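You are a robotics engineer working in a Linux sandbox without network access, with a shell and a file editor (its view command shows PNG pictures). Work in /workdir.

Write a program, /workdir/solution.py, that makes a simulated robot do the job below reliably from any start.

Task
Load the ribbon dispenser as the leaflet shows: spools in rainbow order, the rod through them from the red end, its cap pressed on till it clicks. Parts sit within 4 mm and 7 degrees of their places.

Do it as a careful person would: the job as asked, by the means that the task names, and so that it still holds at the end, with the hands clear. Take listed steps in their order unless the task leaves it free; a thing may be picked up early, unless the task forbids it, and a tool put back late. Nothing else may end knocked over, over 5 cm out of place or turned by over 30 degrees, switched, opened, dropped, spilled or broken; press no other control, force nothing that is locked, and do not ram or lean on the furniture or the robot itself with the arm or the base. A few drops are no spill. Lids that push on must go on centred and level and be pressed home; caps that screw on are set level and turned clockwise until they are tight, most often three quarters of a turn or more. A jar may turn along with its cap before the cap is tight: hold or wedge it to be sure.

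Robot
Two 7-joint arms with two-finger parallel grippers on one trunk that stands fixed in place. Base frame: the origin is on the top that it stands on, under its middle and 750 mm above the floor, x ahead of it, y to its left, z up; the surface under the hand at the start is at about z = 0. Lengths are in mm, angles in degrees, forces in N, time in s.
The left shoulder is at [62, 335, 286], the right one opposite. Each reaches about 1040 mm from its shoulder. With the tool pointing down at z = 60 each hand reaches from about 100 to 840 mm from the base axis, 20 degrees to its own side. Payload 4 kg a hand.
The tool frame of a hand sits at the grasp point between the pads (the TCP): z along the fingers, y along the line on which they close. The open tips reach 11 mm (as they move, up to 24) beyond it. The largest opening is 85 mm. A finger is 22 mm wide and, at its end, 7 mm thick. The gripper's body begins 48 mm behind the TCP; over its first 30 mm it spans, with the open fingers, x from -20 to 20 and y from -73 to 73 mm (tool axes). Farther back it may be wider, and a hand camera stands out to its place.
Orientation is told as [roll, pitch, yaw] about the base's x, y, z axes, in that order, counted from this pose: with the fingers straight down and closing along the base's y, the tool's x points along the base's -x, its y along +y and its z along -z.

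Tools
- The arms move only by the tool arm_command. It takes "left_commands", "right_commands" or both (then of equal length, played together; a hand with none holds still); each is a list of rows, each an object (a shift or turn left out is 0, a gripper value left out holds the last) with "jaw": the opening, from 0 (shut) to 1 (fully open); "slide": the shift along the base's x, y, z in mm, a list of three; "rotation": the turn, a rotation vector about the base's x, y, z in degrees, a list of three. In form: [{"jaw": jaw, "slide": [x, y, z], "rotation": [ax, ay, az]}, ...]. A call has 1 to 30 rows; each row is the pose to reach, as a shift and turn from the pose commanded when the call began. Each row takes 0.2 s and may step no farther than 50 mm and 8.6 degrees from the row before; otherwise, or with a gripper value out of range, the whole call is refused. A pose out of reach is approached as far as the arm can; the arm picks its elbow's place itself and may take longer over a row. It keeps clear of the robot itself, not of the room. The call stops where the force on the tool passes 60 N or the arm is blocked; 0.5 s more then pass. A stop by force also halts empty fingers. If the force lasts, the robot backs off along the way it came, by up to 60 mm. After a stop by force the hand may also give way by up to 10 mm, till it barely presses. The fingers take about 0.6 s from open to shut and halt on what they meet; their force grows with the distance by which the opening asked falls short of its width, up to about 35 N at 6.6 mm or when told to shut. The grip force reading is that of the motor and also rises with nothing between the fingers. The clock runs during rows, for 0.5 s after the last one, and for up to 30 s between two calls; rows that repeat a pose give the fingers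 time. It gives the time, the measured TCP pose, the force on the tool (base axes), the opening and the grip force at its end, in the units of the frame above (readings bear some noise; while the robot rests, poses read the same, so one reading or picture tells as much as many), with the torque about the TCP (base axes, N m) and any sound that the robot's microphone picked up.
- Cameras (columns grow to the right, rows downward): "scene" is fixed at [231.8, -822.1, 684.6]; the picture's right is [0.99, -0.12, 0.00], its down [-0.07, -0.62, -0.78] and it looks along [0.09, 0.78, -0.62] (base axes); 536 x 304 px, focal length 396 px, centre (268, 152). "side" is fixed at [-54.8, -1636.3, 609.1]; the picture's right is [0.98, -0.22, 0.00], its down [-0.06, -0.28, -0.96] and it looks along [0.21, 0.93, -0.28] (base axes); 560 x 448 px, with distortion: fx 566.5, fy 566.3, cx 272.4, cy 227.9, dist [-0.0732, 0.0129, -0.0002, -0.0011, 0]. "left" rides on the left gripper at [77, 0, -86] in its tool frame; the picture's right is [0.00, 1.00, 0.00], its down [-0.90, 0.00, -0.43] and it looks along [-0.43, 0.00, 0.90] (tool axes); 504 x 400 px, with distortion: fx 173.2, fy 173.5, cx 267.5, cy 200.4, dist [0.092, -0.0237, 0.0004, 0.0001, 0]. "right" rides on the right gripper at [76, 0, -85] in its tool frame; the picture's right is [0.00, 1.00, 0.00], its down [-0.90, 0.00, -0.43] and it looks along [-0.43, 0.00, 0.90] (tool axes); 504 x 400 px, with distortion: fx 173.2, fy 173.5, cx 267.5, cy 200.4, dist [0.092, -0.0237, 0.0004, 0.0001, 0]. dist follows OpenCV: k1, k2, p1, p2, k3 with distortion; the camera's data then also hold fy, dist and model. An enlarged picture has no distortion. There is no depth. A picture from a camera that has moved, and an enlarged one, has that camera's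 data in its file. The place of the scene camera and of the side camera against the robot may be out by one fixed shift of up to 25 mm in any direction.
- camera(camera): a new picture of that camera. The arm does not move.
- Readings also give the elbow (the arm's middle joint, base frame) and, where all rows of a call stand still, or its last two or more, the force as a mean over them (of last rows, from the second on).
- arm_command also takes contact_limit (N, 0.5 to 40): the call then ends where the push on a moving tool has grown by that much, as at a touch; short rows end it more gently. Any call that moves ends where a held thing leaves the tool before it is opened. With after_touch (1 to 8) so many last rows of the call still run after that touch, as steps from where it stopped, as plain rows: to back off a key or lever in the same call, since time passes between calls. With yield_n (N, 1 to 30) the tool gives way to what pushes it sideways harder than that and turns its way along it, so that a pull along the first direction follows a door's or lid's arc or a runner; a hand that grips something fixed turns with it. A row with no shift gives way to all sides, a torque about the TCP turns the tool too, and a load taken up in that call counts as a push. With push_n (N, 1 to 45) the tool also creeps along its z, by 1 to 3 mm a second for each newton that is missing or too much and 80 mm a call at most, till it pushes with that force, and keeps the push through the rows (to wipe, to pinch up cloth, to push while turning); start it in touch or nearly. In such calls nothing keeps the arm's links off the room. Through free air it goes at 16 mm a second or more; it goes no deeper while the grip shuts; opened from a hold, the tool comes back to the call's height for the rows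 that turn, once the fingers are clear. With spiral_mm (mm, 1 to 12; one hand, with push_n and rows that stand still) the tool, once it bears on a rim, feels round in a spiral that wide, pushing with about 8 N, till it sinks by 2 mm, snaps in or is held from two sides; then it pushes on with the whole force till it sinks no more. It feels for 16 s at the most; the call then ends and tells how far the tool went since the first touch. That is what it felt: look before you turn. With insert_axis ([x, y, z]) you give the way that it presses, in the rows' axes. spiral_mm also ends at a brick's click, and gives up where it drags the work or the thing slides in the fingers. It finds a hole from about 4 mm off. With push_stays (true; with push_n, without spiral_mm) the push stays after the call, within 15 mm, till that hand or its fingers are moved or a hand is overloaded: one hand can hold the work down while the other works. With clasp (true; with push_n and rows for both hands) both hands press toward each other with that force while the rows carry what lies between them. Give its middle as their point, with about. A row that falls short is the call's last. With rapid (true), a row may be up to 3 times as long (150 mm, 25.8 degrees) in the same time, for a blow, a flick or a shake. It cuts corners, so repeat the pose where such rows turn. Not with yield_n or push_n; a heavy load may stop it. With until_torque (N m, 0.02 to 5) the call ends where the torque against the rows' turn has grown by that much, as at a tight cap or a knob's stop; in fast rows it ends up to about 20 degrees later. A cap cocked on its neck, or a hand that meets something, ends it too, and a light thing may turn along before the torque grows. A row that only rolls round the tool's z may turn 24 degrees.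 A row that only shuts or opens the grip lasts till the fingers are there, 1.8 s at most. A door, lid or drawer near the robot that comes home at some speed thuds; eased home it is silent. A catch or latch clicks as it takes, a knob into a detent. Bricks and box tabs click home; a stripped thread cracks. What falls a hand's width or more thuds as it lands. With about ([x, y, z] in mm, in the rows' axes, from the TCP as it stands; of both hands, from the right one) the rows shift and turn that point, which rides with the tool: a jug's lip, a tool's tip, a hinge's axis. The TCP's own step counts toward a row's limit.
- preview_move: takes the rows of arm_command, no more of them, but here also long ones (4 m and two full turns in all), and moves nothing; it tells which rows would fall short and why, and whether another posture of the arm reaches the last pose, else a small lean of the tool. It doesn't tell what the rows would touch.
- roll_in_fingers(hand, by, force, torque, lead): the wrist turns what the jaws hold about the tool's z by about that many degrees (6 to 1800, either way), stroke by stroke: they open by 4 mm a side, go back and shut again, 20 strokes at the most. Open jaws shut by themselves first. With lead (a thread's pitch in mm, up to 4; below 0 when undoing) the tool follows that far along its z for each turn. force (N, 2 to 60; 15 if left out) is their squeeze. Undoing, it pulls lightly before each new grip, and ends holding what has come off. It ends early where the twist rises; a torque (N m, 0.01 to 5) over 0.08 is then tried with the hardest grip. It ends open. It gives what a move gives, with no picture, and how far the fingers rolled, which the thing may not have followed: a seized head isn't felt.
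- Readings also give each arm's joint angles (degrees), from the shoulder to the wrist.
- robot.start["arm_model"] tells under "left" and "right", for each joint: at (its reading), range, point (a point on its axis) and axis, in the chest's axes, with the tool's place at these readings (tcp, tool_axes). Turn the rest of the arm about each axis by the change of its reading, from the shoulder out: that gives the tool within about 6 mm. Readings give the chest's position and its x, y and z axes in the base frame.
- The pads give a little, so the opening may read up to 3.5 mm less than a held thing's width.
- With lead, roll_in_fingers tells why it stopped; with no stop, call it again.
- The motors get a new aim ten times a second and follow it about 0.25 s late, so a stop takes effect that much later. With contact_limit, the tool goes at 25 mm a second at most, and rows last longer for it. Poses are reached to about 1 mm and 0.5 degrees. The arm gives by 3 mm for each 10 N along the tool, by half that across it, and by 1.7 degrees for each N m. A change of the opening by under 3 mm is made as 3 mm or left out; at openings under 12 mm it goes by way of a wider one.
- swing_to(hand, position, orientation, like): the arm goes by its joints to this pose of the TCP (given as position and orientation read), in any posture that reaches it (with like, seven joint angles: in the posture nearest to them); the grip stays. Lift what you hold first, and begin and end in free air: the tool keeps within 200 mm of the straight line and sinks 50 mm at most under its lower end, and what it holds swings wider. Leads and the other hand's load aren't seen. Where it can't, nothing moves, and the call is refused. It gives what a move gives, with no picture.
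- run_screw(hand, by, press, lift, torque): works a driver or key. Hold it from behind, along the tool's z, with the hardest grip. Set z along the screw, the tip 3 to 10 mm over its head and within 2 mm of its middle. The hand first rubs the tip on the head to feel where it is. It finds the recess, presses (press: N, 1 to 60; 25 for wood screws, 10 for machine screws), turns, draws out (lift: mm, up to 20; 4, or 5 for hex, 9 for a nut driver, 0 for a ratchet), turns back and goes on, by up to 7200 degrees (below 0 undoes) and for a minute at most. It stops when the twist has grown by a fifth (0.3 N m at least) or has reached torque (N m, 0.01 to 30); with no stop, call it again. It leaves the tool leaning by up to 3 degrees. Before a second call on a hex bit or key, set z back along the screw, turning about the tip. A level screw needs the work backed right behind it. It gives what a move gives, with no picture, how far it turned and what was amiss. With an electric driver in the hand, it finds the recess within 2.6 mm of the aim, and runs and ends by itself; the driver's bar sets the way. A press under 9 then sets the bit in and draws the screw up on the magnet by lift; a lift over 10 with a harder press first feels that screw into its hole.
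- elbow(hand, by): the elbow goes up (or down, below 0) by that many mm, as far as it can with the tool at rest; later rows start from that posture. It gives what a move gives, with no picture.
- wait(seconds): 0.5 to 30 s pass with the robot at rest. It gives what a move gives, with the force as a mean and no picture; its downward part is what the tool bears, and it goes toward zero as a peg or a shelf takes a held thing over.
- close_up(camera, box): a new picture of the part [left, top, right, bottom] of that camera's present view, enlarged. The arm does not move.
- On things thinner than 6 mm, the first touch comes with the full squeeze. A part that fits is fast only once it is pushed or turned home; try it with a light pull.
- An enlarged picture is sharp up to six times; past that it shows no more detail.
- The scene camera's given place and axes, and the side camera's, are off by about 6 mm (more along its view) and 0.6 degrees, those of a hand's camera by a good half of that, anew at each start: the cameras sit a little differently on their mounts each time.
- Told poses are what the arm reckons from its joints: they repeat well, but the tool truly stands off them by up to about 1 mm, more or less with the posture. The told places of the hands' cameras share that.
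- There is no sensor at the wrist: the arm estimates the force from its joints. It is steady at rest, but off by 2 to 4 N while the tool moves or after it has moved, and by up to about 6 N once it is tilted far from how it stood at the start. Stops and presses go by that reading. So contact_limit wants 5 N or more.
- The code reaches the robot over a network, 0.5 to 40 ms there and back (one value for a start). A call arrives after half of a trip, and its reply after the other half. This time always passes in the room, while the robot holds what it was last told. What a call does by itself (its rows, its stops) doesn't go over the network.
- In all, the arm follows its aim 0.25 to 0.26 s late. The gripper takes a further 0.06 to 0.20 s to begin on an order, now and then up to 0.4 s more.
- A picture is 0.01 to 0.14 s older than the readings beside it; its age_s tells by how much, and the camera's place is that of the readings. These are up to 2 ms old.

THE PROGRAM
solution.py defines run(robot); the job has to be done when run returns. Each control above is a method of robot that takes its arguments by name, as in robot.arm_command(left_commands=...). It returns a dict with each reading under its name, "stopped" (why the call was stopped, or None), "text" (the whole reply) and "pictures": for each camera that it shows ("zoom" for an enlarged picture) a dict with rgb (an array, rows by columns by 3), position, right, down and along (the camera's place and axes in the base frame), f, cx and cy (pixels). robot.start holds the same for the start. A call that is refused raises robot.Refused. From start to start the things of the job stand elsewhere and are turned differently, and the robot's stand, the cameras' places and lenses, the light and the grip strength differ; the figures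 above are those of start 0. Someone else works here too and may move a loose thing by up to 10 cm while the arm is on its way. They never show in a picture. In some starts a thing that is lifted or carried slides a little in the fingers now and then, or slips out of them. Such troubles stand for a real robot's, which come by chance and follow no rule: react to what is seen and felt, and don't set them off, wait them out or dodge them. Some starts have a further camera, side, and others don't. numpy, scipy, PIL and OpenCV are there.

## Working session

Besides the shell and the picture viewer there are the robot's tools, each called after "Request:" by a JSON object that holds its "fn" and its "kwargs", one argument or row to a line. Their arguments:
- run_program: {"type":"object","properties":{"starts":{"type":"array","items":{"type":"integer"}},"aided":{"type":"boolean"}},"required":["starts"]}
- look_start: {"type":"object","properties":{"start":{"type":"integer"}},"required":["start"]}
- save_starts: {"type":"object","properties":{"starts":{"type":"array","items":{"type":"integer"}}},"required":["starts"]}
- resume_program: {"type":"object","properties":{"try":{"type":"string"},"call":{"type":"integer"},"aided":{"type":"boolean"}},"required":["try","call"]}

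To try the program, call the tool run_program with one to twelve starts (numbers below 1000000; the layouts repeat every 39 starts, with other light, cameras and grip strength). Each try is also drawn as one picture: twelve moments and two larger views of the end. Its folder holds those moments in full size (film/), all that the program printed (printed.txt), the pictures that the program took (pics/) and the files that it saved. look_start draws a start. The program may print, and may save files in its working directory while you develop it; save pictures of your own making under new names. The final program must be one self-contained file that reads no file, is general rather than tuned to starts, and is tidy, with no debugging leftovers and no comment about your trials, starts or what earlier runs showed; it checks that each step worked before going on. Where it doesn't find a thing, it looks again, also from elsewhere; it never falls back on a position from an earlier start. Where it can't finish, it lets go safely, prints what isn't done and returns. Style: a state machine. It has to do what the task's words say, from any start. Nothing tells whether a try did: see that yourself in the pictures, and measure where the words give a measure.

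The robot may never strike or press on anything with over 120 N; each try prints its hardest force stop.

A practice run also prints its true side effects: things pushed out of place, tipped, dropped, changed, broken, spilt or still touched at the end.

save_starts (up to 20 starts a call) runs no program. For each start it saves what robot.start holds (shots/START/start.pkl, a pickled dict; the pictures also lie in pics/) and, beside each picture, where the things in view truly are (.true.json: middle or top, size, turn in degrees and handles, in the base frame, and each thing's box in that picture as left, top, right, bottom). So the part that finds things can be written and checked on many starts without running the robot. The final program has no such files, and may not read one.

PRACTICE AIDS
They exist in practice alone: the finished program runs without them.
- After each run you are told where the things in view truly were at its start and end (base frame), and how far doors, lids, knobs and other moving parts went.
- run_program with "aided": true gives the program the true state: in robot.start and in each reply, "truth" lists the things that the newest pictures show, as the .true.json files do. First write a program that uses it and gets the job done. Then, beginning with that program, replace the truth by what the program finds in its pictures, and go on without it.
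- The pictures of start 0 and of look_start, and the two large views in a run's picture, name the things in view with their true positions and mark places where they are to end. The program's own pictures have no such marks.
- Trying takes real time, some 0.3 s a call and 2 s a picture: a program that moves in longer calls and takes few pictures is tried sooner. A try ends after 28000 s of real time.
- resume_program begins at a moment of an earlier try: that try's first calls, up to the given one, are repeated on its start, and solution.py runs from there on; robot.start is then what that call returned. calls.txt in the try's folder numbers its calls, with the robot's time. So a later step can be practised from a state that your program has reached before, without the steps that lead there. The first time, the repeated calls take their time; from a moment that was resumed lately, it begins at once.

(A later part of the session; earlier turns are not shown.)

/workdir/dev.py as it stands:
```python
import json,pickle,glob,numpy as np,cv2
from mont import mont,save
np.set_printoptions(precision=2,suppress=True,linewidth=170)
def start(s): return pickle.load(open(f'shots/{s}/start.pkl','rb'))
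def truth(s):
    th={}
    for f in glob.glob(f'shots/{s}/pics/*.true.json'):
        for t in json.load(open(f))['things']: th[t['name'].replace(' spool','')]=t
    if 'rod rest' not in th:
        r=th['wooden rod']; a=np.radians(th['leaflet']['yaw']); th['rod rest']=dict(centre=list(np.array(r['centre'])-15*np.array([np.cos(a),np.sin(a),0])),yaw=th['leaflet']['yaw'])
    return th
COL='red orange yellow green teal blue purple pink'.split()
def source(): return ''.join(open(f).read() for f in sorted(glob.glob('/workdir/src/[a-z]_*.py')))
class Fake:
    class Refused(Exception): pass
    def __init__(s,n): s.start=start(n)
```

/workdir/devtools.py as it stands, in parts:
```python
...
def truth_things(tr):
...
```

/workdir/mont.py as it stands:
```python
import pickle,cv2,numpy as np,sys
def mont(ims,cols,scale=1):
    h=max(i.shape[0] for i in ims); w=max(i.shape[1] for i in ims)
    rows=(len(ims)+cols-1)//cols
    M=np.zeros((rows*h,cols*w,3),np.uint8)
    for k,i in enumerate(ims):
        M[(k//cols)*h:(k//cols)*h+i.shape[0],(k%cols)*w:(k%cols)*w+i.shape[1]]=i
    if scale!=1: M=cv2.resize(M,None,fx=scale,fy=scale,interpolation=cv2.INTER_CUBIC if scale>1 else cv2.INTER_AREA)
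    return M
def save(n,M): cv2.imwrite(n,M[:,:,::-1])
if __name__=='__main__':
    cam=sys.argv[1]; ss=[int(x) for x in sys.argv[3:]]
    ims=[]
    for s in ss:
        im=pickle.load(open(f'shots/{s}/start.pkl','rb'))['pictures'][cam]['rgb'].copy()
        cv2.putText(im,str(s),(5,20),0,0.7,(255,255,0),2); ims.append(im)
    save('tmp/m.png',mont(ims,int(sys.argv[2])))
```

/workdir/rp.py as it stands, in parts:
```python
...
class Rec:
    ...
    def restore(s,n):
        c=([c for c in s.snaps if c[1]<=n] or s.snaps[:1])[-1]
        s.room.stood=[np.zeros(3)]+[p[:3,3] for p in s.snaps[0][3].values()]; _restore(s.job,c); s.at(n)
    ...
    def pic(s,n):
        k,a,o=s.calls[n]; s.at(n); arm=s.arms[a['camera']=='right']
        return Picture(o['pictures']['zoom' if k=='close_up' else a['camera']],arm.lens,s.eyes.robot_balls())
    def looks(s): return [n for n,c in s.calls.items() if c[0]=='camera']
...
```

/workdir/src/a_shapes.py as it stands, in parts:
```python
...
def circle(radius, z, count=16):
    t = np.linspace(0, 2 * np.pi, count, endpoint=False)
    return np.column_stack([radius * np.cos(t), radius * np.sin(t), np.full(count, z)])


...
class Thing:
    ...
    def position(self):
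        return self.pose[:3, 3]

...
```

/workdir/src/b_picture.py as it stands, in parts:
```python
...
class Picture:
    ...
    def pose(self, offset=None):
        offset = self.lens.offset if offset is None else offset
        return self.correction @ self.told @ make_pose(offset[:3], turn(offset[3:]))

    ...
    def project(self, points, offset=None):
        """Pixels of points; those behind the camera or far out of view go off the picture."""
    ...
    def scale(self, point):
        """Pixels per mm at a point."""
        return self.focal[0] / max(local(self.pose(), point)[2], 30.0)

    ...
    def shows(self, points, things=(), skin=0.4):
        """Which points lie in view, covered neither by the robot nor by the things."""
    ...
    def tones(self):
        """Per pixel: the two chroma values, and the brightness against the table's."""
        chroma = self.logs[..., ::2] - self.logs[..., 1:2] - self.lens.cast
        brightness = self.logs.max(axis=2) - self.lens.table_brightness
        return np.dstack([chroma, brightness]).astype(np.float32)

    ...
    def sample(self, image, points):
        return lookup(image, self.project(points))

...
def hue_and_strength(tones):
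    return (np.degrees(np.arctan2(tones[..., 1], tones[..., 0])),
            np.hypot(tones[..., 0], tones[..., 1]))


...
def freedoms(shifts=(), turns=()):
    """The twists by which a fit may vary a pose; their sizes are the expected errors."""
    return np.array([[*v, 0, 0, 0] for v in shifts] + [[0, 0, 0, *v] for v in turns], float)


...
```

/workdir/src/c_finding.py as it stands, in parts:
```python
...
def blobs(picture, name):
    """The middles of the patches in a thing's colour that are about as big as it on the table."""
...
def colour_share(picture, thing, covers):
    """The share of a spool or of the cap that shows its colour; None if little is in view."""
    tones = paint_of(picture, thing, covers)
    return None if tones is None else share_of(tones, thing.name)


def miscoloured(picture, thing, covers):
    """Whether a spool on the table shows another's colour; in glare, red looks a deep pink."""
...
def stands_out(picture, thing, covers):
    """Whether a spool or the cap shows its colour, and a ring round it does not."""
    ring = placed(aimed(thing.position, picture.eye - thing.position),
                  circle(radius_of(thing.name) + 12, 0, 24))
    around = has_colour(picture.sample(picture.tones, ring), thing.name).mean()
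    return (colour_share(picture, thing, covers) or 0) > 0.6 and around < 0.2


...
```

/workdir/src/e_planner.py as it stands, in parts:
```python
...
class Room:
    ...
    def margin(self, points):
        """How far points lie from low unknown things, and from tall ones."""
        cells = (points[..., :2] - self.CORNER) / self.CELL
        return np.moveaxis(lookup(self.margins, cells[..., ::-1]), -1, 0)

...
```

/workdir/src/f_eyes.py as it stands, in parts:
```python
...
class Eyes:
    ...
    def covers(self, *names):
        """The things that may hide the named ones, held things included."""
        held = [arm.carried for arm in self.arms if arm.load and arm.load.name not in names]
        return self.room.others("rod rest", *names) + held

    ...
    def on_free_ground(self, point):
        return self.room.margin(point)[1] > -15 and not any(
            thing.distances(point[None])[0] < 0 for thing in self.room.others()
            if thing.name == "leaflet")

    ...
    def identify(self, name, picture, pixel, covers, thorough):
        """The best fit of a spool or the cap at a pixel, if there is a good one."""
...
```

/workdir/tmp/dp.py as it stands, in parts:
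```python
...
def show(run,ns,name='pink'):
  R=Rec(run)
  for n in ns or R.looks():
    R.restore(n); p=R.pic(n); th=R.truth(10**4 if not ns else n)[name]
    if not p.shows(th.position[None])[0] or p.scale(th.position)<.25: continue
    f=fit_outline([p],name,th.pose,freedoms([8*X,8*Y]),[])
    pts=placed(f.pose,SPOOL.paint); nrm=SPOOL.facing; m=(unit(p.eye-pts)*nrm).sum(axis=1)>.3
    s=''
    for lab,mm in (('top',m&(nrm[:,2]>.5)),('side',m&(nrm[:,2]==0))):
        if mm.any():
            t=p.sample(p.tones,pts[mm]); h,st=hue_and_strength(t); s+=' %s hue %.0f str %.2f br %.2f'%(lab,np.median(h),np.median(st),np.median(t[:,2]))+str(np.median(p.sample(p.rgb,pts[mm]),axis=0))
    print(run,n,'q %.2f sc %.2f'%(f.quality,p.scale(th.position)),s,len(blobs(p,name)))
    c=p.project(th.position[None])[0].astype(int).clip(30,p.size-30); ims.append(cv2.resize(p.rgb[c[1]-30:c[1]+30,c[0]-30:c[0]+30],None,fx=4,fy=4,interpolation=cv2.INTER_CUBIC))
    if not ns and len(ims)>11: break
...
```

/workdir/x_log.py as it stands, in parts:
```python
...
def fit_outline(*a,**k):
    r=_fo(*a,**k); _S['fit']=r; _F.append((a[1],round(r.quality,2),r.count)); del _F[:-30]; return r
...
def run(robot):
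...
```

```bash
cd /workdir; N=12 W=150 ./lg 018_start34 018_start33 018_start28; N=40 W=130 ./lg 018_start26 | grep -v "STATE search"
```

```text
== 018_start34
  29.1 #15 STATE find_label red
  32.1 #17 STATE find_label red
  40.5 #21 STATE find_label red
  75.2 #39    ! arm_command stopped in row 2 (left hand): the force on the tool changed by as much [] [array([-0.1,  0.2,  1.5]), array([-0.4,  1.1,  
  78.4 #41    ! arm_command stopped in row 2 (left hand): the force on the tool changed by as much [] [array([-0.1,  0.2,  1.4]), array([-0.4,  1.1,  
 110.8 #60    ! swing_to stopped (left hand): the held thing left the tool; the commanded pose  [] [array([0.1, 0. , 0.1]), array([-0.2,  1.1,  0.6])]
 110.8 #60 SETBACK stopped (left hand): the held thing left the tool; the commanded pose is now the measured one
 110.8 #60   LOSE orange [('blue', 0.91, 122), ('pink', 0.92, 122), ('cap', 0.72, 106)]
 110.8 #60 STATE search orange
 113.7 #63   home? orange False ('orange', 0.43, 47) [-3.4  0.2 -1.5]
 113.7 #63 STATE search orange
 117.4 #66   home? orange False ('orange', 0.48, 48) [-3.4 -0.8 -0.8]
== 018_start33
  71.9 #35   LOSE dispenser [('dispenser', 0.05, 190), ('dispenser', 0.02, 159), ('dispenser', 0.04, 130)]
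  74.0 #37 STATE find_label red
  82.9 #40   LOSE dispenser [('dispenser', 0.77, 323), ('dispenser', 0.44, 287), ('dispenser', 0.41, 247)]
  82.9 #40 STATE find_label red
 122.3 #61    ! swing_to stopped (left hand): the held thing left the tool; the commanded pose  [] [array([ 1.3, -0.1, -2.1]), array([0.1, 0.5, 1.8])]
 122.3 #61 SETBACK stopped (left hand): the held thing left the tool; the commanded pose is now the measured one
 122.3 #61   LOSE orange [('purple', 0.93, 103), ('leaflet', 0.26, 311), ('leaflet', 0.17, 150)]
 122.3 #61 STATE search orange
 126.3 #63   LOSE rod [('dispenser', 0.1, 86), ('rod', 0.11, 117), ('knob', 0.09, 46)]
 126.3 #63   home? orange False ('orange', 0.53, 53) [-1.5 -0.3  1. ]
 126.3 #63 STATE search orange
 132.5 #65 STATE search orange
== 018_start28
  33.1 #18   LOSE red [('teal', 0.49, 75), ('blue', 0.65, 122), ('cap', 0.75, 106)]
  33.1 #18 SETBACK the fingers closed to 0 mm
  36.4 #21 STATE search red
  41.3 #24   home? red False ('red', 0.31, 36) [-1.6 -0.2 -0.7]
  50.2 #30   LOSE red [('red', 0.4, 67), ('red', 0.23, 60), ('red', 0.15, 62)]
  50.2 #30 STATE search red
  58.0 #34   home? red False ('red', 0.38, 41) [-1.4  0.5 -0.2]
  66.7 #40   LOSE red [('red', 0.32, 65), ('red', 0.35, 68), ('red', 0.15, 106)]
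  66.7 #40 STATE search red
  73.8 #43   home? red False ('red', 0.41, 42) [-1.2 -0.2  0.3]
  82.5 #49   LOSE red [('red', 0.38, 67), ('red', 0.25, 60), ('red', 0.14, 106)]
  82.5 #49 STATE search red
== 018_start26
  31.7 #14 STATE find_label red
 280.7 #159    ! arm_command stopped in row 3 (left hand): the force on the tool changed by as much [] [array([-1.9,  1.8,  3.1]),
 282.9 #161    ! arm_command stopped in row 2 (left hand): the force on the tool changed by as much [] [array([-0.2, -0.1,  3.3]),
 285.1 #163    ! arm_command stopped in row 1 (left hand): the force on the tool changed by as much [] [array([-2. , -0.8,  4.2]),
 287.4 #165    ! arm_command stopped in row 2 (left hand): the force on the tool changed by as much [] [array([-0.7,  0.7,  3.6]),
 289.6 #167    ! arm_command stopped in row 2 (left hand): the force on the tool changed by as much [] [array([-0.8,  0. ,  4.7]),
 289.6 #167 SETBACK the spool does not go down into its slot
 291.8 #170   LOSE dispenser [('dispenser', 0.42, 121), ('dispenser', 0.34, 126), ('dispenser', 0.29, 150)]
 293.8 #172   LOSE dispenser [('dispenser', 0.18, 189), ('dispenser', 0.06, 222), ('dispenser', 0.16, 240)]
 293.8 #172   LOSE dispenser [('dispenser', 0.33, 225), ('dispenser', 0.23, 302), ('cap', 0.82, 102)]
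 293.8 #172 SETBACK the dispenser is not in sight
 310.1 #177 STATE set_down pink
 352.5 #195   LOSE pink [('rod', 0.82, 185), ('knob', 0.44, 40), ('pink', 0.43, 114)]
 352.5 #195   home? pink False ('pink', 0.38, 35) [ 2.5  0.8 -2. ]
 352.5 #195   LOSE pink [('pink', 0.09, 50), ('pink', 0.17, 73), ('cap', 0.85, 102)]
 361.2 #199   home? pink False ('pink', 0.34, 40) [ 1.6  0.5 -0.9]
 364.4 #201   home? pink False ('pink', 0.45, 41) [ 1.8  0.3 -1. ]
 422.8 #218   home? pink False ('pink', 0.63, 54) [ 1.1  0.7 -0.1]
 527.5 #256   home? pink False ('pink', 0.43, 54) [0.4 0.1 0.4]
 538.0 #261   home? pink False ('pink', 0.69, 64) [ 1.6 -0.3 -0.3]
```

```bash
cd /workdir && cat > tmp/h1.py <<'E'
from rp import *
from mont import *
ims=[]
def show(run,ns,name,half=45):
    R=Rec(run); c=0
    for n in R.looks():
        if n<ns or c>=4: continue
        T=truth_things(R.calls[n][2]['truth'])
        if name not in T: continue
        R.restore(n); p=R.pic(n); t=T[name]
        if not p.shows(t.position[None])[0] or p.scale(t.position)<.4: continue
        q=p.project(t.position).astype(int); c+=1
        im=cv2.copyMakeBorder(p.rgb,half,half,half,half,0)[q[1]:q[1]+2*half,q[0]:q[0]+2*half]; im=cv2.resize(im,(300,300),interpolation=cv2.INTER_CUBIC); cv2.putText(im,f'{run[-2:]} #{n}',(3,18),0,.6,(255,255,0),2); ims.append(im)
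        cov=R.eyes.covers(name); tones=p.sample(p.tones,t.position+circle(18,11)); h,s=hue_and_strength(tones)
        bl=[b for b in blobs(p,name) if np.linalg.norm(b-q)<25]
        f=fit_outline([p],name,t.pose,freedoms([8*X,8*Y]),cov)
        print(run,n,t.position,'hue %.0f str %.2f br %.2f'%(np.median(h),np.median(s),np.median(tones[:,2])),'blobs',len(bl),'free',R.eyes.on_free_ground(t.position),R.room.margin(t.position),'q %.2f'%f.quality,'share',colour_share(p,Thing(name,f.pose),cov),'so',stands_out(p,Thing(name,f.pose),cov),'mis',miscoloured(p,Thing(name,f.pose),cov),bl and (lambda r:r and (round(r.quality,2),r.pose[:3,3]))(R.eyes.identify(name,p,bl[0],cov,True)))
show('018_start34',60,'orange'); show('018_start33',61,'orange'); show('018_start28',14,'red')
save('tmp/m.png',mont(ims,4))
E
./py tmp/h1.py; sed -n '/STATE fetch red/,/#34/p' runs/018_start28/log.txt | cut -c1-150 | head -24
```

```text
018_start34 63 [157. -83.  11.] hue -59 str 0.46 br 0.55 blobs 0 free True [307.2 307.2] q 0.88 share 0.30578512396694213 so False mis False []
018_start34 66 [157. -83.  11.] hue -56 str 0.54 br 0.48 blobs 0 free True [311.2 377.6] q 0.89 share 0.26956521739130435 so False mis False []
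018_start34 71 [157. -83.  11.] hue -58 str 0.62 br 0.50 blobs 1 free True [311.2 377.6] q 0.91 share 0.30578512396694213 so False mis False None
018_start34 74 [157. -83.  11.] hue -57 str 0.45 br 0.53 blobs 0 free True [311.2 442.2] q 0.84 share 0.35384615384615387 so False mis False []
018_start33 63 [731. 333.  11.] hue -64 str 0.69 br 0.38 blobs 1 free True [338. 338.] q 0.89 share 0.782258064516129 so True mis False (0.87, array([731.5, 333.7,  11. ]))
018_start33 65 [731. 333.  11.] hue -52 str 0.64 br 0.28 blobs 0 free True [338. 338.] q 0.92 share 0.31683168316831684 so False mis False []
018_start33 69 [731. 333.  11.] hue -56 str 0.85 br 0.30 blobs 1 free True [339.8 339.8] q 0.93 share 0.968503937007874 so True mis False (0.91, array([731.3, 333.6,  11. ]))
018_start33 71 [731. 333.  11.] hue -59 str 0.69 br 0.20 blobs 0 free True [339.8 339.8] q 0.82 share 0.7076923076923077 so True mis False []
018_start28 15 [ 374. -284.   11.] hue -4 str 1.13 br 0.30 blobs 1 free True [399.8 438.1] q 0.90 share 0.968503937007874 so True mis False (0.88, array([ 374.8, -285. ,   11. ]))
018_start28 24 [ 371. -227.   11.] hue -6 str 0.90 br 0.50 blobs 1 free True [434.7 434.7] q 0.89 share 0.9652173913043478 so True mis False (0.87, array([ 370.3, -227.7,   11. ]))
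018_start28 29 [ 371. -227.   11.] hue -2 str 0.73 br 0.60 blobs 1 free True [434.7 434.7] q 0.86 share 0.6190476190476191 so True mis False (0.84, array([ 371.6, -227. ,   11. ]))
018_start28 34 [ 371. -227.   11.] hue -6 str 0.96 br 0.51 blobs 1 free True [434.7 434.7] q 0.93 share 0.9545454545454546 so True mis False (0.91, array([ 371.7, -227.5,   11. ]))
  24.2 #12 STATE fetch red
  27.0 #13   reach right 7.1 [ 381.9 -291.2   88.9] [-5.   5.  -7.1] dq 0
  28.1 #15   look blu:1.6 cap:0.6 ora:7.0 red:1.2 tea:6.9 yel:1.2 | lost [] votes 2.8 leaf
  33.1 #18   grip 0.0
  33.1 #18   LOSE red [('teal', 0.49, 75), ('blue', 0.65, 122), ('cap', 0.75, 106)]
  33.1 #18 SETBACK the fingers closed to 0 mm
  33.1 #18 STATE recover red
  36.4 #21 STATE search red
  41.3 #23   reach left 0.5 [ 421.7 -152.2  180.9] [-2.7 -6.1 -7.5] dq 2
  41.3 #24   home? red False ('red', 0.31, 36) [-1.6 -0.2 -0.7]
  41.3 #24   look blu:0.5 cap:1.6 dis:1.3 pin:2.2 red:1.1 yel:0.5 | lost [] votes 3.7 leaf
  41.3 #24 STATE fetch red
  48.9 #27   reach right 8.3 [ 380.5 -224.3   88.9] [-6.8 -1.9 -7.1] dq 1
  50.2 #29   look blu:0.3 cap:0.6 dis:2.0 red:0.7 yel:0.9 | lost [] votes 4.7 leaf
  50.2 #30   LOSE red [('red', 0.4, 67), ('red', 0.23, 60), ('red', 0.15, 62)]
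  50.2 #30 STATE search red
  58.0 #33   reach left 0.4 [ 369.  -175.5  228.5] [ 0.  -2.3 -9.7] dq 1
  58.0 #34   home? red False ('red', 0.38, 41) [-1.4  0.5 -0.2]
  58.0 #34 STATE fetch red
  65.8 #37   reach right 8.3 [ 382.1 -224.7   89. ] [-6.9 -1.8 -7. ] dq 0
  66.7 #39   look blu:0.3 cap:0.6 dis:2.3 red:1.2 yel:0.9 | lost [] votes 5.7 leaf
  66.7 #40   LOSE red [('red', 0.32, 65), ('red', 0.35, 68), ('red', 0.15, 106)]
  66.7 #40 STATE search red
  73.8 #42   reach left 0.4 [ 371.1 -175.3  228.7] [ 0.  -2.3 -9.7] dq 1
```

View /workdir/tmp/m.png

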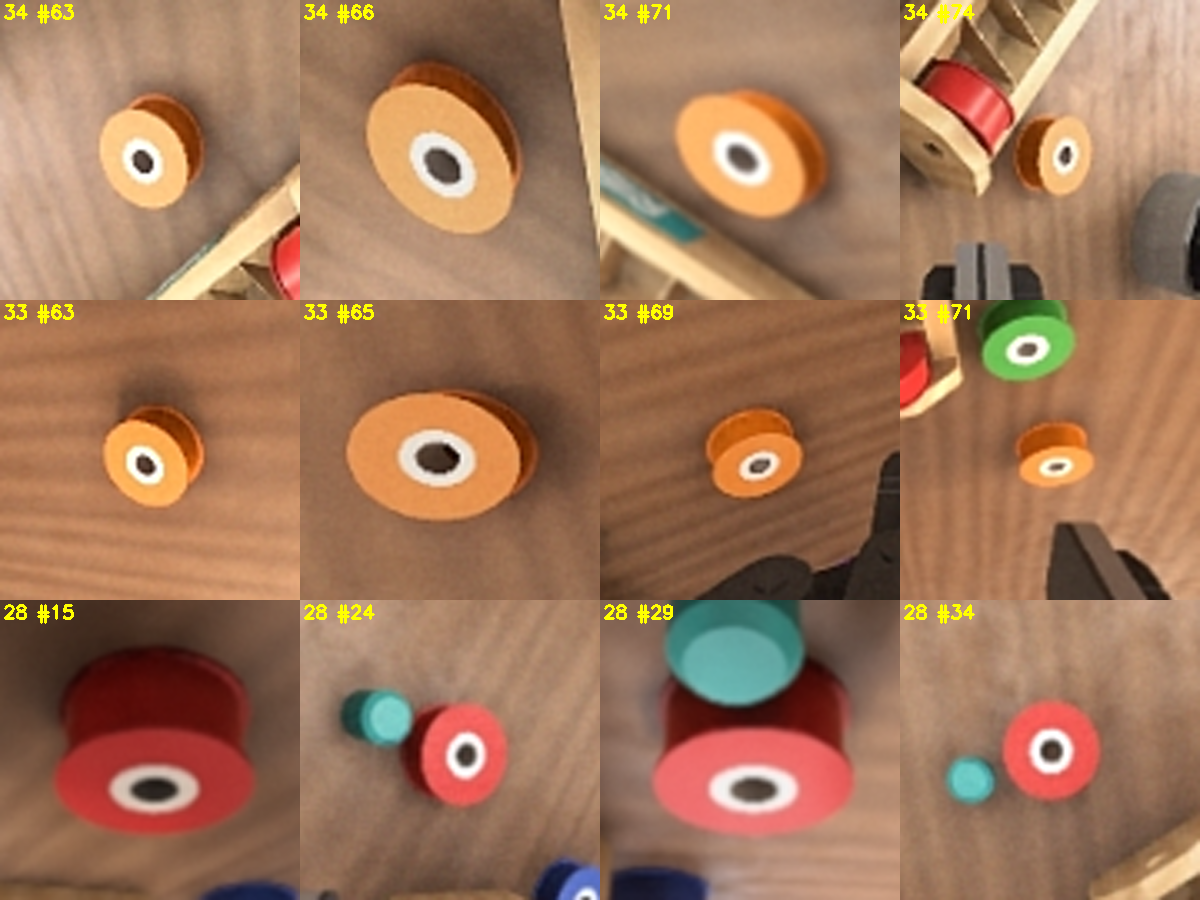

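```bash
cd /workdir && wc -l src/*.py && cat src/a_shapes.py src/b_picture.py
```

```text
   270 src/a_shapes.py
   270 src/b_picture.py
   157 src/c_finding.py
   203 src/d_arms.py
   352 src/e_planner.py
   451 src/f_eyes.py
   282 src/g_tactics.py
   451 src/h_job.py
  2436 total
"""Loads the ribbon dispenser: eight spools in rainbow order, the rod, then its cap.

The hand cameras find and measure every part by fitting its outline. A planner with
a model of both arms picks the grasps, postures and paths. Job is the state machine.
Lengths are in mm, angles in degrees, poses are 4 x 4 matrices in the base frame.
"""
from collections import Counter, namedtuple
from contextlib import suppress
from copy import copy
from functools import cached_property, lru_cache
from itertools import product

import cv2
import numpy as np
from scipy import ndimage
from scipy.optimize import least_squares
from scipy.sparse.csgraph import dijkstra
from scipy.spatial import ConvexHull
from scipy.spatial.distance import cdist
from scipy.spatial.transform import Rotation

RAINBOW = ("red", "orange", "yellow", "green", "teal", "blue", "purple", "pink")
X, Y, Z = np.eye(3)


class Setback(Exception):
    """A step did not work out; the state machine looks again and retries."""


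class NoWay(Setback):
    """The arms cannot get to where a step needs them."""


# ------------------------------------------------------------------ geometry

def unit(vectors):
    return vectors / np.maximum(np.linalg.norm(vectors, axis=-1, keepdims=True), 1e-9)


def turn(degrees):
    """The rotation matrix of a rotation vector."""
    return Rotation.from_rotvec(degrees, degrees=True).as_matrix()


def make_pose(position=(0, 0, 0), rotation=np.eye(3)):
    pose = np.tile(np.eye(4), (*np.shape(position)[:-1], 1, 1))
    pose[..., :3, :3], pose[..., :3, 3] = rotation, position
    return pose


def aimed(position, axis, hint=X):
    """A pose whose z lies along the axis and whose x is as near the hint as can be."""
    z = unit(np.asarray(axis, float))
    side = np.cross(z, hint)
    y = unit(side if np.linalg.norm(side) > 1e-3 else np.cross(z, np.roll(hint, 1)))
    return make_pose(position, np.column_stack([np.cross(y, z), y, z]))


def shifted(pose, by):
    moved = np.array(pose)
    moved[..., :3, 3] += by
    return moved


def placed(pose, points):
    """Points of a frame, or of a stack of frames, told in the outer frame."""
    return np.asarray(points) @ np.swapaxes(pose[..., :3, :3], -1, -2) + pose[..., None, :3, 3]


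def local(pose, points):
    return (np.asarray(points) - pose[:3, 3]) @ pose[:3, :3]


def difference(start, end):
    """The shift and the rotation vector that lead from one pose to another."""
    rotation = Rotation.from_matrix(end[:3, :3] @ start[:3, :3].T)
    return end[:3, 3] - start[:3, 3], rotation.as_rotvec(degrees=True)


def distance(a, b):
    return float(np.linalg.norm(a[:3, 3] - b[:3, 3]))


def angle(a, b):
    return float(np.degrees(np.arccos(np.clip(unit(a) @ unit(b), -1, 1))))


def circle(radius, z, count=16):
    t = np.linspace(0, 2 * np.pi, count, endpoint=False)
    return np.column_stack([radius * np.cos(t), radius * np.sin(t), np.full(count, z)])


def lattice(xs, ys, zs):
    return np.array(list(product(xs, ys, zs)), float)


def grid(corner, counts, step):
    """Spots on the table, in rows along x and columns along y."""
    return np.dstack([np.indices(counts).transpose(1, 2, 0) * step + corner, np.zeros(counts)])


def inside_hull(corners, spots, border):
    """Which spots lie, seen from above, within a border round the corners' hull."""
    sides = ConvexHull(corners[:, :2], qhull_options="QJ").equations
    return (spots[..., :2] @ sides[:, :2].T + sides[:, 2]).max(axis=-1) < border


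def balls(centres, radius):
    centres = np.atleast_2d(centres)
    return np.column_stack([centres, np.full(len(centres), radius)])


def stroke(start, end, spacing=4.0):
    """Points along a straight edge, each followed by the edge's direction."""
    start, end = np.asarray(start, float), np.asarray(end, float)
    count = max(2, int(np.linalg.norm(end - start) / spacing))
    points = start + np.outer((np.arange(count) + 0.5) / count, end - start)
    return np.hstack([points, np.tile(unit(end - start), (count, 1))])


def hoop(radius, z, count):
    """Points along a circular edge, each followed by the edge's direction."""
    points = circle(radius, z, count)
    return np.hstack([points, unit(np.cross(Z, points))])


# -------------------------------------------------------------------- shapes

class Shape:
    """Convex pieces, sharp edges, round sides (r0, z0, r1, z1) and a filling of balls.

    Coloured rings (radius, z, outward, upward) give painted spots and the way they face.
    Marks are circles on the end faces, which count only where these are well in view.
    """

    def __init__(self, pieces, edges=(), barrels=(), filling=None, rings=(), marks=()):
        self.corners = np.vstack(pieces)
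        self.planes = [np.unique(ConvexHull(piece).equations.round(4), axis=0) for piece in pieces]
        self.edges, self.marks, self.barrels, self.filling = list(edges), marks, barrels, filling
        self.paint = np.array([circle(*ring[:2], 40) for ring in rings]).reshape(-1, 3)
        self.facing = np.array([circle(*ring[2:], 40) for ring in rings]).reshape(-1, 3)

    def outline(self, eye):
        """The edges and the silhouette lines for an eye given in the shape's frame."""
        lines = self.edges + [mark for mark in self.marks
                              if unit(eye - mark[0, 2] * Z)[2] * np.sign(mark[0, 2]) > 0.25]
        heading, away = np.arctan2(eye[1], eye[0]), np.hypot(eye[0], eye[1])
        for r0, z0, r1, z1 in self.barrels:
            grazing = (r0 + (r1 - r0) * (eye[2] - z0) / (z1 - z0)) / max(away, 1e-6)
            if abs(grazing) < 0.95:
                for t in heading + np.arccos(grazing) * np.array([-1, 1]):
                    out = np.array([np.cos(t), np.sin(t), 0])
                    lines.append(stroke(out * r0 + Z * z0, out * r1 + Z * z1,
                                        np.clip(abs(z1 - z0) / 10, 0.7, 4)))
        return np.vstack(lines)


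def drum(*rims):
    return np.vstack([circle(radius, z, 24) for radius, z in rims])


SPOOL_RADIUS, SPOOL_HALF = 25.0, 11.0
SPOOL = Shape([drum((24.7, -11), (24.7, 11))], [hoop(24.7, z, 48) for z in (-11, 11)],
              marks=[hoop(radius, z, count) for z in (-11, 11) for radius, count in ((11, 32), (6.5, 16))],
              filling=np.vstack([balls(circle(15, z, 8), 11) for z in (-2, 2)]),
              rings=[(24, z, 1, 0) for z in (-5, 0, 5)]
              + [(radius, 11 * side, 0, side) for radius in (16, 20) for side in (-1, 1)])

# The cap's z points from its opening to its closed top.
CAP_RADIUS, CAP_HALF = 12.0, 12.5
CAP = Shape([drum((12, -12.5), (12, 9.5), (9, 12.5))],
            [hoop(9, 12.5, 32), hoop(12, 9.5, 32), hoop(12, -12.5, 32)],
            [(12, -12.5, 12, 9.5), (12, 9.5, 9, 12.5)], balls([[0, 0, -3], [0, 0, 3]], 14),
            [(12, -5, 1, 0), (12, 3, 1, 0), (5, 12.5, 0, 1), (9, -12.5, 0, -1)], [hoop(4.2, -12.5, 24)])

# The rod's origin is the middle of its knob and its z points to its tip.
KNOB_HALF, ROD_TIP, ROD_REST_HEIGHT = 13.5, 268.5, 28.0
ROD = Shape([drum((9, -13.5), (12, -10.5), (12, 12), (10.5, 13.5)),
             drum((4, 13.5), (4, 263.5), (1.5, ROD_TIP))],
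            [hoop(9, -13.5, 20), hoop(10.5, 13.5, 20), hoop(1.5, ROD_TIP, 10)],
            [(12, -10.5, 12, 12), (4, 14, 4, 263.5), (4, 263.5, 1.5, ROD_TIP)],
            np.vstack([balls([0, 0, 0], 15), balls(lattice([0], [0], range(20, 269, 8)), 5)]))
KNOB = Shape([drum((9, -13.5), (12, -10.5), (12, 12), (10.5, 13.5))],
             [hoop(9, -13.5, 20), hoop(10.5, 13.5, 20)], [(12, -10.5, 12, 12)])

# The rest's origin is the middle of its underside; its x points to the rod's tip.
ROD_REST = Shape([lattice((-85, 85), (-20, 20), (0, 30))])
REST_FROM_KNOB = 112.5

# The dispenser's x runs from the red end to the pink end; its label faces -y.
END_OUTSIDE, END_INSIDE, SIDE_OUTSIDE, SIDE_INSIDE = 120.5, 108.5, 40.0, 26.3
HOLE_HEIGHT, SEAT_HEIGHT, WALL_HEIGHT = 39.4, 39.0, 30.5
PERCH = 11.0  # how much too high a spool sits that is caught on a divider
DIVIDERS = np.arange(-3, 4) * 27.6
SLOTS = np.convolve([-END_INSIDE - 0.5, *DIVIDERS, END_INSIDE + 0.5], (0.5, 0.5), "valid")


def dispenser_shape():
    gable = [(-40, 1.5), (-40, 39.5), (-14, 57.4), (14, 57.4), (40, 39.5), (40, 1.5)]
    pieces = [lattice((-END_INSIDE, END_INSIDE), (-SIDE_OUTSIDE, SIDE_OUTSIDE), (0, WALL_HEIGHT))]
    edges = [stroke((x + face, -25, WALL_HEIGHT), (x + face, 25, WALL_HEIGHT), 6)
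             for x in DIVIDERS for face in (-0.5, 0.5)]
    for side in (-1, 1):
        faces = side * END_INSIDE, side * END_OUTSIDE
        pieces.append(np.array([(x, y, z) for x in faces for y, z in gable], float))
        for x in faces:
            edges += [stroke((x, *a), (x, *b), 2.5) for a, b in zip(gable[1:4], gable[2:5])]
            edges.append(hoop(6.5, x, 16)[:, [2, 0, 1, 5, 3, 4]] + (0, 0, HOLE_HEIGHT, 0, 0, 0))
        edges += [stroke((faces[1], *gable[a]), (faces[1], *gable[b]))
                  for a, b in ((0, 1), (4, 5), (5, 0))]
        edges += [stroke((-END_INSIDE, side * y, z), (END_INSIDE, side * y, z), 6) for y, z in
                  ((SIDE_INSIDE, WALL_HEIGHT), (SIDE_OUTSIDE, WALL_HEIGHT), (SIDE_OUTSIDE, 1.5))]
    filling = np.vstack([balls(lattice(np.linspace(-105, 105, 9), (-24, 24), (19,)), 19),
                         balls(lattice(np.linspace(-100, 100, 9), (0,), (40,)), 27)])
    return Shape(pieces, edges, filling=filling)


DISPENSER = dispenser_shape()

# The leaflet's origin is the middle of its lower edge; it leans back along y.
LEAFLET_HALF, LEAFLET_LEAN, LEAFLET_DEPTH, LEAFLET_HEIGHT = 210, 134, 193, 265
LEAFLET = Shape(
    [np.vstack([lattice((-LEAFLET_HALF, LEAFLET_HALF), (0, LEAFLET_DEPTH), (0,)),
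                lattice((-LEAFLET_HALF, LEAFLET_HALF), (LEAFLET_LEAN, LEAFLET_DEPTH),
                        (LEAFLET_HEIGHT,))])],
    [stroke((-LEAFLET_HALF, 0, 0), (LEAFLET_HALF, 0, 0), 8)]
    + [stroke((x, 0, 0), (x, LEAFLET_LEAN, LEAFLET_HEIGHT), 8)
       for x in (-LEAFLET_HALF, LEAFLET_HALF)])

SHAPES = {"dispenser": DISPENSER, "rod": ROD, "knob": KNOB, "rod rest": ROD_REST,
          "cap": CAP, "leaflet": LEAFLET, **dict.fromkeys(RAINBOW, SPOOL)}

# Where each part belongs, in the dispenser's frame.
HOMES = {"rod": aimed((-END_OUTSIDE - KNOB_HALF, 0, HOLE_HEIGHT), X, Z),
         "cap": aimed((END_OUTSIDE + CAP_HALF, 0, HOLE_HEIGHT), X, Z),
         **{name: aimed((x, 0, SEAT_HEIGHT), X, Z) for name, x in zip(RAINBOW, SLOTS)}}


class Thing:
    def __init__(self, name, pose):
        self.name, self.shape, self.pose = name, SHAPES[name], pose

    @property
    def position(self):
        return self.pose[:3, 3]

    @property
    def axis(self):
        return self.pose[:3, 2]

    def distances(self, points):
        """A lower bound of each point's distance from the thing, below zero inside it."""
        points = local(self.pose, points)
        return np.min([(points @ planes[:, :3].T + planes[:, 3]).max(axis=-1)
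                       for planes in self.shape.planes], axis=0)

    def hides(self, eye, points, skin=0.4):
        """Which points the thing covers from the eye; its outermost skin does not count."""
        eye, points = local(self.pose, eye), local(self.pose, points)
        hidden = np.zeros(len(points), bool)
        for planes in self.shape.planes:
            height = points @ planes[:, :3].T + planes[:, 3] + skin
            rate = (eye - points) @ planes[:, :3].T
            crossing = -height / np.where(np.abs(rate) < 1e-9, 1e-9, rate)
            enters = np.where(rate < 0, crossing, 0).max(axis=1)
            leaves = np.where(rate >= 0, crossing, 1).min(axis=1)
            hidden |= np.maximum(enters, 0) < np.minimum(leaves, 1)
        return hidden


# ------------------------------------------------------------------ pictures

# A colour is told by its chroma (log red/green, log blue/green): the hue, how far
# the hue may stray, the least and greatest strength, and the least brightness.
Colour = namedtuple("Colour", "hue spread weakest strongest darkest")
COLOURS = {"red": Colour(-8, 17, 0.72, 9, -0.9), "orange": Colour(-55, 13, 0.65, 9, 0.1),
           "yellow": Colour(-86, 13, 0.25, 9, -0.1), "green": Colour(-128, 24, 0.35, 9, -1.2),
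           "teal": Colour(182, 22, 0.35, 9, -1.2), "blue": Colour(112, 28, 0.28, 9, -1.2),
           "purple": Colour(50, 20, 0.4, 9, -1.2), "pink": Colour(10, 24, 0.12, 0.72, -0.3)}
TABLE_CHROMA = np.array([0.29, -0.28])


class Lens:
    """What is learnt about one camera: its colour cast and how it sits off its told pose."""

    def __init__(self):
        self.cast, self.table_brightness, self.offset = np.zeros(2), 5.0, np.zeros(6)


def camera_pose(data):
    axes = np.column_stack([data["right"], data["down"], data["along"]])
    return make_pose(data["position"], Rotation.from_matrix(axes).as_matrix())


class Picture:
    """One picture with its camera's geometry and the robot's balls at that moment."""

    def __init__(self, data, lens, robot_balls):
        self.rgb, self.lens, self.robot_balls = np.asarray(data["rgb"]), lens, robot_balls
        self.size = np.array(self.rgb.shape[1::-1])
        self.focal = np.array([data["f"], data.get("fy", data["f"])], float)
        self.centre = np.array([data["cx"], data["cy"]], float)
        self.bend = np.array(data.get("dist", np.zeros(5)), float)
        self.told, self.correction = camera_pose(data), np.eye(4)

    def pose(self, offset=None):
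        offset = self.lens.offset if offset is None else offset
        return self.correction @ self.told @ make_pose(offset[:3], turn(offset[3:]))

    @property
    def eye(self):
        return self.pose()[:3, 3]

    def project(self, points, offset=None):
        """Pixels of points; those behind the camera or far out of view go off the picture."""
        seen = local(self.pose(offset), points)
        x, y = (seen[..., i] / np.maximum(seen[..., 2], 1e-6) for i in (0, 1))
        square = np.minimum(x * x + y * y, 3.5)
        k1, k2, p1, p2, k3 = self.bend
        gain = 1 + square * (k1 + square * (k2 + square * k3))
        x, y = np.clip(x, -9, 9), np.clip(y, -9, 9)
        bent = np.stack([x * gain + 2 * p1 * x * y + p2 * (square + 2 * x * x),
                         y * gain + 2 * p2 * x * y + p1 * (square + 2 * y * y)], axis=-1)
        return np.where(seen[..., 2:] > 1, bent * self.focal + self.centre - 0.5, -1e4)

    def rays(self, pixels):
        bent = (np.atleast_2d(pixels) + 0.5 - self.centre) / self.focal
        flat = cv2.undistortPoints(bent[:, None], np.eye(3), self.bend)[:, 0]
        return unit(np.column_stack([flat, np.ones(len(flat))])) @ self.pose()[:3, :3].T

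    def on_level(self, pixels, height):
        rays = self.rays(pixels)
        return self.eye + rays * (height - self.eye[2]) / np.minimum(rays[:, 2:], -1e-3)

    def scale(self, point):
        """Pixels per mm at a point."""
        return self.focal[0] / max(local(self.pose(), point)[2], 30.0)

    @cached_property
    def robot_range(self):
        """For every fourth pixel, how far away the robot is, where it is in view."""
        columns, rows = np.meshgrid(*(np.arange(1.5, n + 2, 4) for n in self.size))
        rays = self.rays(np.column_stack([columns.ravel(), rows.ravel()])).astype(np.float32)
        centres, radii = self.robot_balls[:, :3] - self.eye, self.robot_balls[:, 3]
        away = np.linalg.norm(centres, axis=1)
        apart = away > radii + 25
        along = rays @ centres[apart].T.astype(np.float32)
        hit = along > np.sqrt(away[apart] ** 2 - (radii[apart] + 1.5) ** 2)
        ranges = np.where(hit, along, 1e6).min(axis=1).reshape(rows.shape)
        return cv2.erode(ranges.astype(np.float32), np.ones((3, 3)))

    def in_frame(self, pixels, border=2):
        return np.all((pixels >= border) & (pixels < self.size - 1 - border), axis=-1)

    def shows(self, points, things=(), skin=0.4):
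        """Which points lie in view, covered neither by the robot nor by the things."""
        pixels = self.project(points)
        seen = self.in_frame(pixels)
        cells = (pixels[seen] // 4).astype(int)
        seen[seen] = (self.robot_range[cells[:, 1], cells[:, 0]]
                      > np.linalg.norm(points[seen] - self.eye, axis=1))
        for thing in things:
            seen[seen] = ~thing.hides(self.eye, points[seen], skin)
        return seen

    @cached_property
    def logs(self):
        return np.log(cv2.GaussianBlur(self.rgb.astype(np.float32), (0, 0), 0.7) + 8)

    @cached_property
    def tones(self):
        """Per pixel: the two chroma values, and the brightness against the table's."""
        chroma = self.logs[..., ::2] - self.logs[..., 1:2] - self.lens.cast
        brightness = self.logs.max(axis=2) - self.lens.table_brightness
        return np.dstack([chroma, brightness]).astype(np.float32)

    @cached_property
    def shades(self):
        """The picture in which edges are measured."""
        return np.sqrt(cv2.GaussianBlur(self.rgb.astype(np.float32), (0, 0), 0.7) + 8)

    @cached_property
    def edge_field(self):
        """Per pixel, the direction of the edge as a doubled angle, scaled by its clarity."""
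        gx, gy = (cv2.Sobel(self.shades, cv2.CV_32F, *order) / 8 for order in ((1, 0), (0, 1)))
        xx, yy, xy = (gx * gx).sum(axis=2), (gy * gy).sum(axis=2), (gx * gy).sum(axis=2)
        return np.dstack([xx - yy, 2 * xy]) / (xx + yy + 0.3 ** 2)[..., None]

    def sample(self, image, points):
        return lookup(image, self.project(points))

    def balance(self):
        """Learns the lens's colour cast from the table in front of the robot."""
        spots = lattice(range(100, 600, 10), range(-450, 450, 10), (0,))
        logs = self.sample(self.logs, spots[self.shows(spots)])
        chroma = logs[:, ::2] - logs[:, 1:2]
        wood = np.linalg.norm(chroma - TABLE_CHROMA, axis=1) < 0.2
        if wood.sum() > 50:
            self.lens.cast = np.median(chroma[wood], axis=0) - TABLE_CHROMA
            self.lens.table_brightness = np.median(logs[wood].max(axis=1))


def lookup(image, pixels):
    """The image's values at pixels of any array shape, interpolated."""
    flat = np.asarray(pixels, np.float32).reshape(-1, 2)
    padded = np.zeros((len(flat) // 512 + 1, 512, 2), np.float32)
    padded.reshape(-1, 2)[:len(flat)] = flat
    values = cv2.remap(image, padded, None, cv2.INTER_LINEAR, borderMode=cv2.BORDER_REPLICATE)
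    return values.reshape(-1, *image.shape[2:])[:len(flat)].reshape(
        pixels.shape[:-1] + image.shape[2:])


def hue_and_strength(tones):
    return (np.degrees(np.arctan2(tones[..., 1], tones[..., 0])),
            np.hypot(tones[..., 0], tones[..., 1]))


def has_colour(tones, name, shaded=False):
    colour = COLOURS["teal" if name == "cap" else name]
    hue, strength = hue_and_strength(tones)
    match = ((np.abs((hue - colour.hue + 180) % 360 - 180) < colour.spread * (1.3 if shaded else 1))
             & (strength > colour.weakest) & (strength < colour.strongest))
    return match & (shaded | (tones[..., 2] > colour.darkest))


def washed_out(tones):
    return (hue_and_strength(tones)[1] < 0.22) & (tones[..., 2] > 0.25)


def is_wood(tones):
    hue, strength = hue_and_strength(tones)
    return (hue > -68) & (hue < -28) & (strength > 0.29) & (tones[..., 2] > -1.0)


# ----------------------------------------------------------- fitting outlines

Fit = namedtuple("Fit", "pose quality count")


def moved_by(pose, twist):
    """The pose shifted and turned about its origin by a twist in base axes."""
    return make_pose(pose[:3, 3] + twist[:3], turn(twist[3:]) @ pose[:3, :3])


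def freedoms(shifts=(), turns=()):
    """The twists by which a fit may vary a pose; their sizes are the expected errors."""
    return np.array([[*v, 0, 0, 0] for v in shifts] + [[0, 0, 0, *v] for v in turns], float)


def traced(picture, thing, twists, covers):
    """The thing's visible outline: pixels, edge normals and pixel motion per twist."""
    outline = thing.shape.outline(local(thing.pose, picture.eye))
    points, tangents = placed(thing.pose, outline[:, :3]), outline[:, 3:] @ thing.pose[:3, :3].T
    if covers is None:
        seen = picture.in_frame(picture.project(points)) & ~thing.hides(picture.eye, points)
    else:
        seen = picture.shows(points, [thing, *covers])
    points, tangents = points[seen], tangents[seen]
    pixels = picture.project(points)
    normals = unit(picture.project(points + 0.1 * tangents) - pixels)[:, ::-1] * (-1, 1)
    speeds = twists[:, None, :3] + np.cross(np.radians(twists[:, None, 3:]), points - thing.position)
    return pixels, normals, (picture.project(points + 0.01 * speeds) - pixels) / 0.01


def alignment(field, pixels, normals):
    """How clearly an edge with the given normal runs through each pixel, from -1 to 1."""
    (nx, ny), found = normals.T, lookup(field, pixels)
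    return found[..., 0] * (nx * nx - ny * ny) + found[..., 1] * 2 * nx * ny


def best_twist(pictures, traces, freedom_count):
    """Searches, from coarse to fine, for the mix of twists that lays the outline on edges."""
    rng = np.random.default_rng(0)
    mixes = rng.uniform(-1, 1, (1200, freedom_count))
    mixes[0] = 0
    for spread in (0.14, 0.07, 0.035, 0.02):
        scores = np.zeros(len(mixes))
        for picture, (pixels, normals, motion) in zip(pictures, traces):
            if len(pixels):
                few = slice(None, None, len(pixels) // 200 + 1)
                blur = max(0.6, 0.6 * spread * np.linalg.norm(motion, axis=2).mean(axis=1).max())
                field = cv2.GaussianBlur(picture.edge_field, (0, 0), blur)
                moved = pixels[few] + np.tensordot(mixes, motion[:, few], 1)
                scores += alignment(field, moved, normals[few]).mean(axis=1) * len(pixels)
        best = mixes[np.argsort(-scores)[:20]]
        mixes = np.vstack([best, np.repeat(best, 20, 0) + rng.normal(0, spread, (400, freedom_count))])
    return best[0]


def edge_offsets(picture, pixels, normals, reach):
    """How far along each normal the nearest clear edge lies, and how clear it is."""
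    steps = np.linspace(-2 * reach, 2 * reach, 33)
    line = pixels[:, None] + steps[:, None] * normals[:, None]
    profile = sum(lookup(picture.shades, line + k * normals[:, None, ::-1] * (-1, 1))
                  for k in (-1, 0, 1)) / 3
    slope = np.linalg.norm(np.gradient(profile, steps, axis=1), axis=2)
    slope = cv2.GaussianBlur(slope, (7, 1), 0.5 / (steps[1] - steps[0]))
    before, at, after = slope[:, :-2], slope[:, 1:-1], slope[:, 2:]
    clarity = np.where((at >= before) & (at > after), at ** 2 / (at ** 2 + 0.25 ** 2), 0)
    best = np.arange(len(pixels)), (clarity * np.sqrt(at)
                                    * np.exp(-(steps[1:-1] / reach) ** 2)).argmax(axis=1)
    vertex = (after - before)[best] / np.maximum(2 * (2 * at - before - after)[best], 1e-6)
    return steps[1:-1][best[1]] + np.clip(vertex, -1, 1) * (steps[1] - steps[0]), clarity[best]


def fit_outline(pictures, name, pose, twists, covers=(), search=True):
    """Fits a thing's outline to the pictures' edges.

    Covers are the things that may hide it; None means that it is in the camera's own
    fingers. The quality tells how much of the outline lies along clear edges.
    """
    thing, total = Thing(name, pose), np.zeros(len(twists))
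    if search:
        traces = [traced(picture, thing, twists, covers) for picture in pictures]
        total = best_twist(pictures, traces, len(twists))
    for width in (1.6, 1.2, 0.9, 0.7, 0.7):
        thing.pose = moved_by(pose, total @ twists)
        rows, misses, weights, matches = [], [], [], []
        for picture in pictures:
            pixels, normals, motion = traced(picture, thing, twists, covers)
            if len(pixels):
                reach = width * max(1.4, picture.scale(thing.position) * 0.8)
                offsets, clarity = edge_offsets(picture, pixels, normals, reach)
                rows.append((motion * normals).sum(axis=2).T / reach)
                misses.append(offsets / reach)
                weights.append(clarity)
                found = pixels + offsets.clip(-reach, reach)[:, None] * normals
                matches.append(alignment(picture.edge_field, found, normals))
        if sum(map(len, rows)) < 15:
            return Fit(pose, 0.0, 0)
        rows, misses, weights = np.vstack(rows), np.concatenate(misses), np.concatenate(weights)
        step = np.zeros(len(twists))
        for _ in range(4):
            trust = weights / (1 + ((misses - rows @ step) / 0.5) ** 2) ** 2
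            step = np.linalg.solve((rows.T * trust) @ rows + np.eye(len(step)),
                                   (rows.T * trust) @ misses - total)
        total = total + step
    return Fit(moved_by(pose, total @ twists), float(np.concatenate(matches).mean()), len(misses))
```

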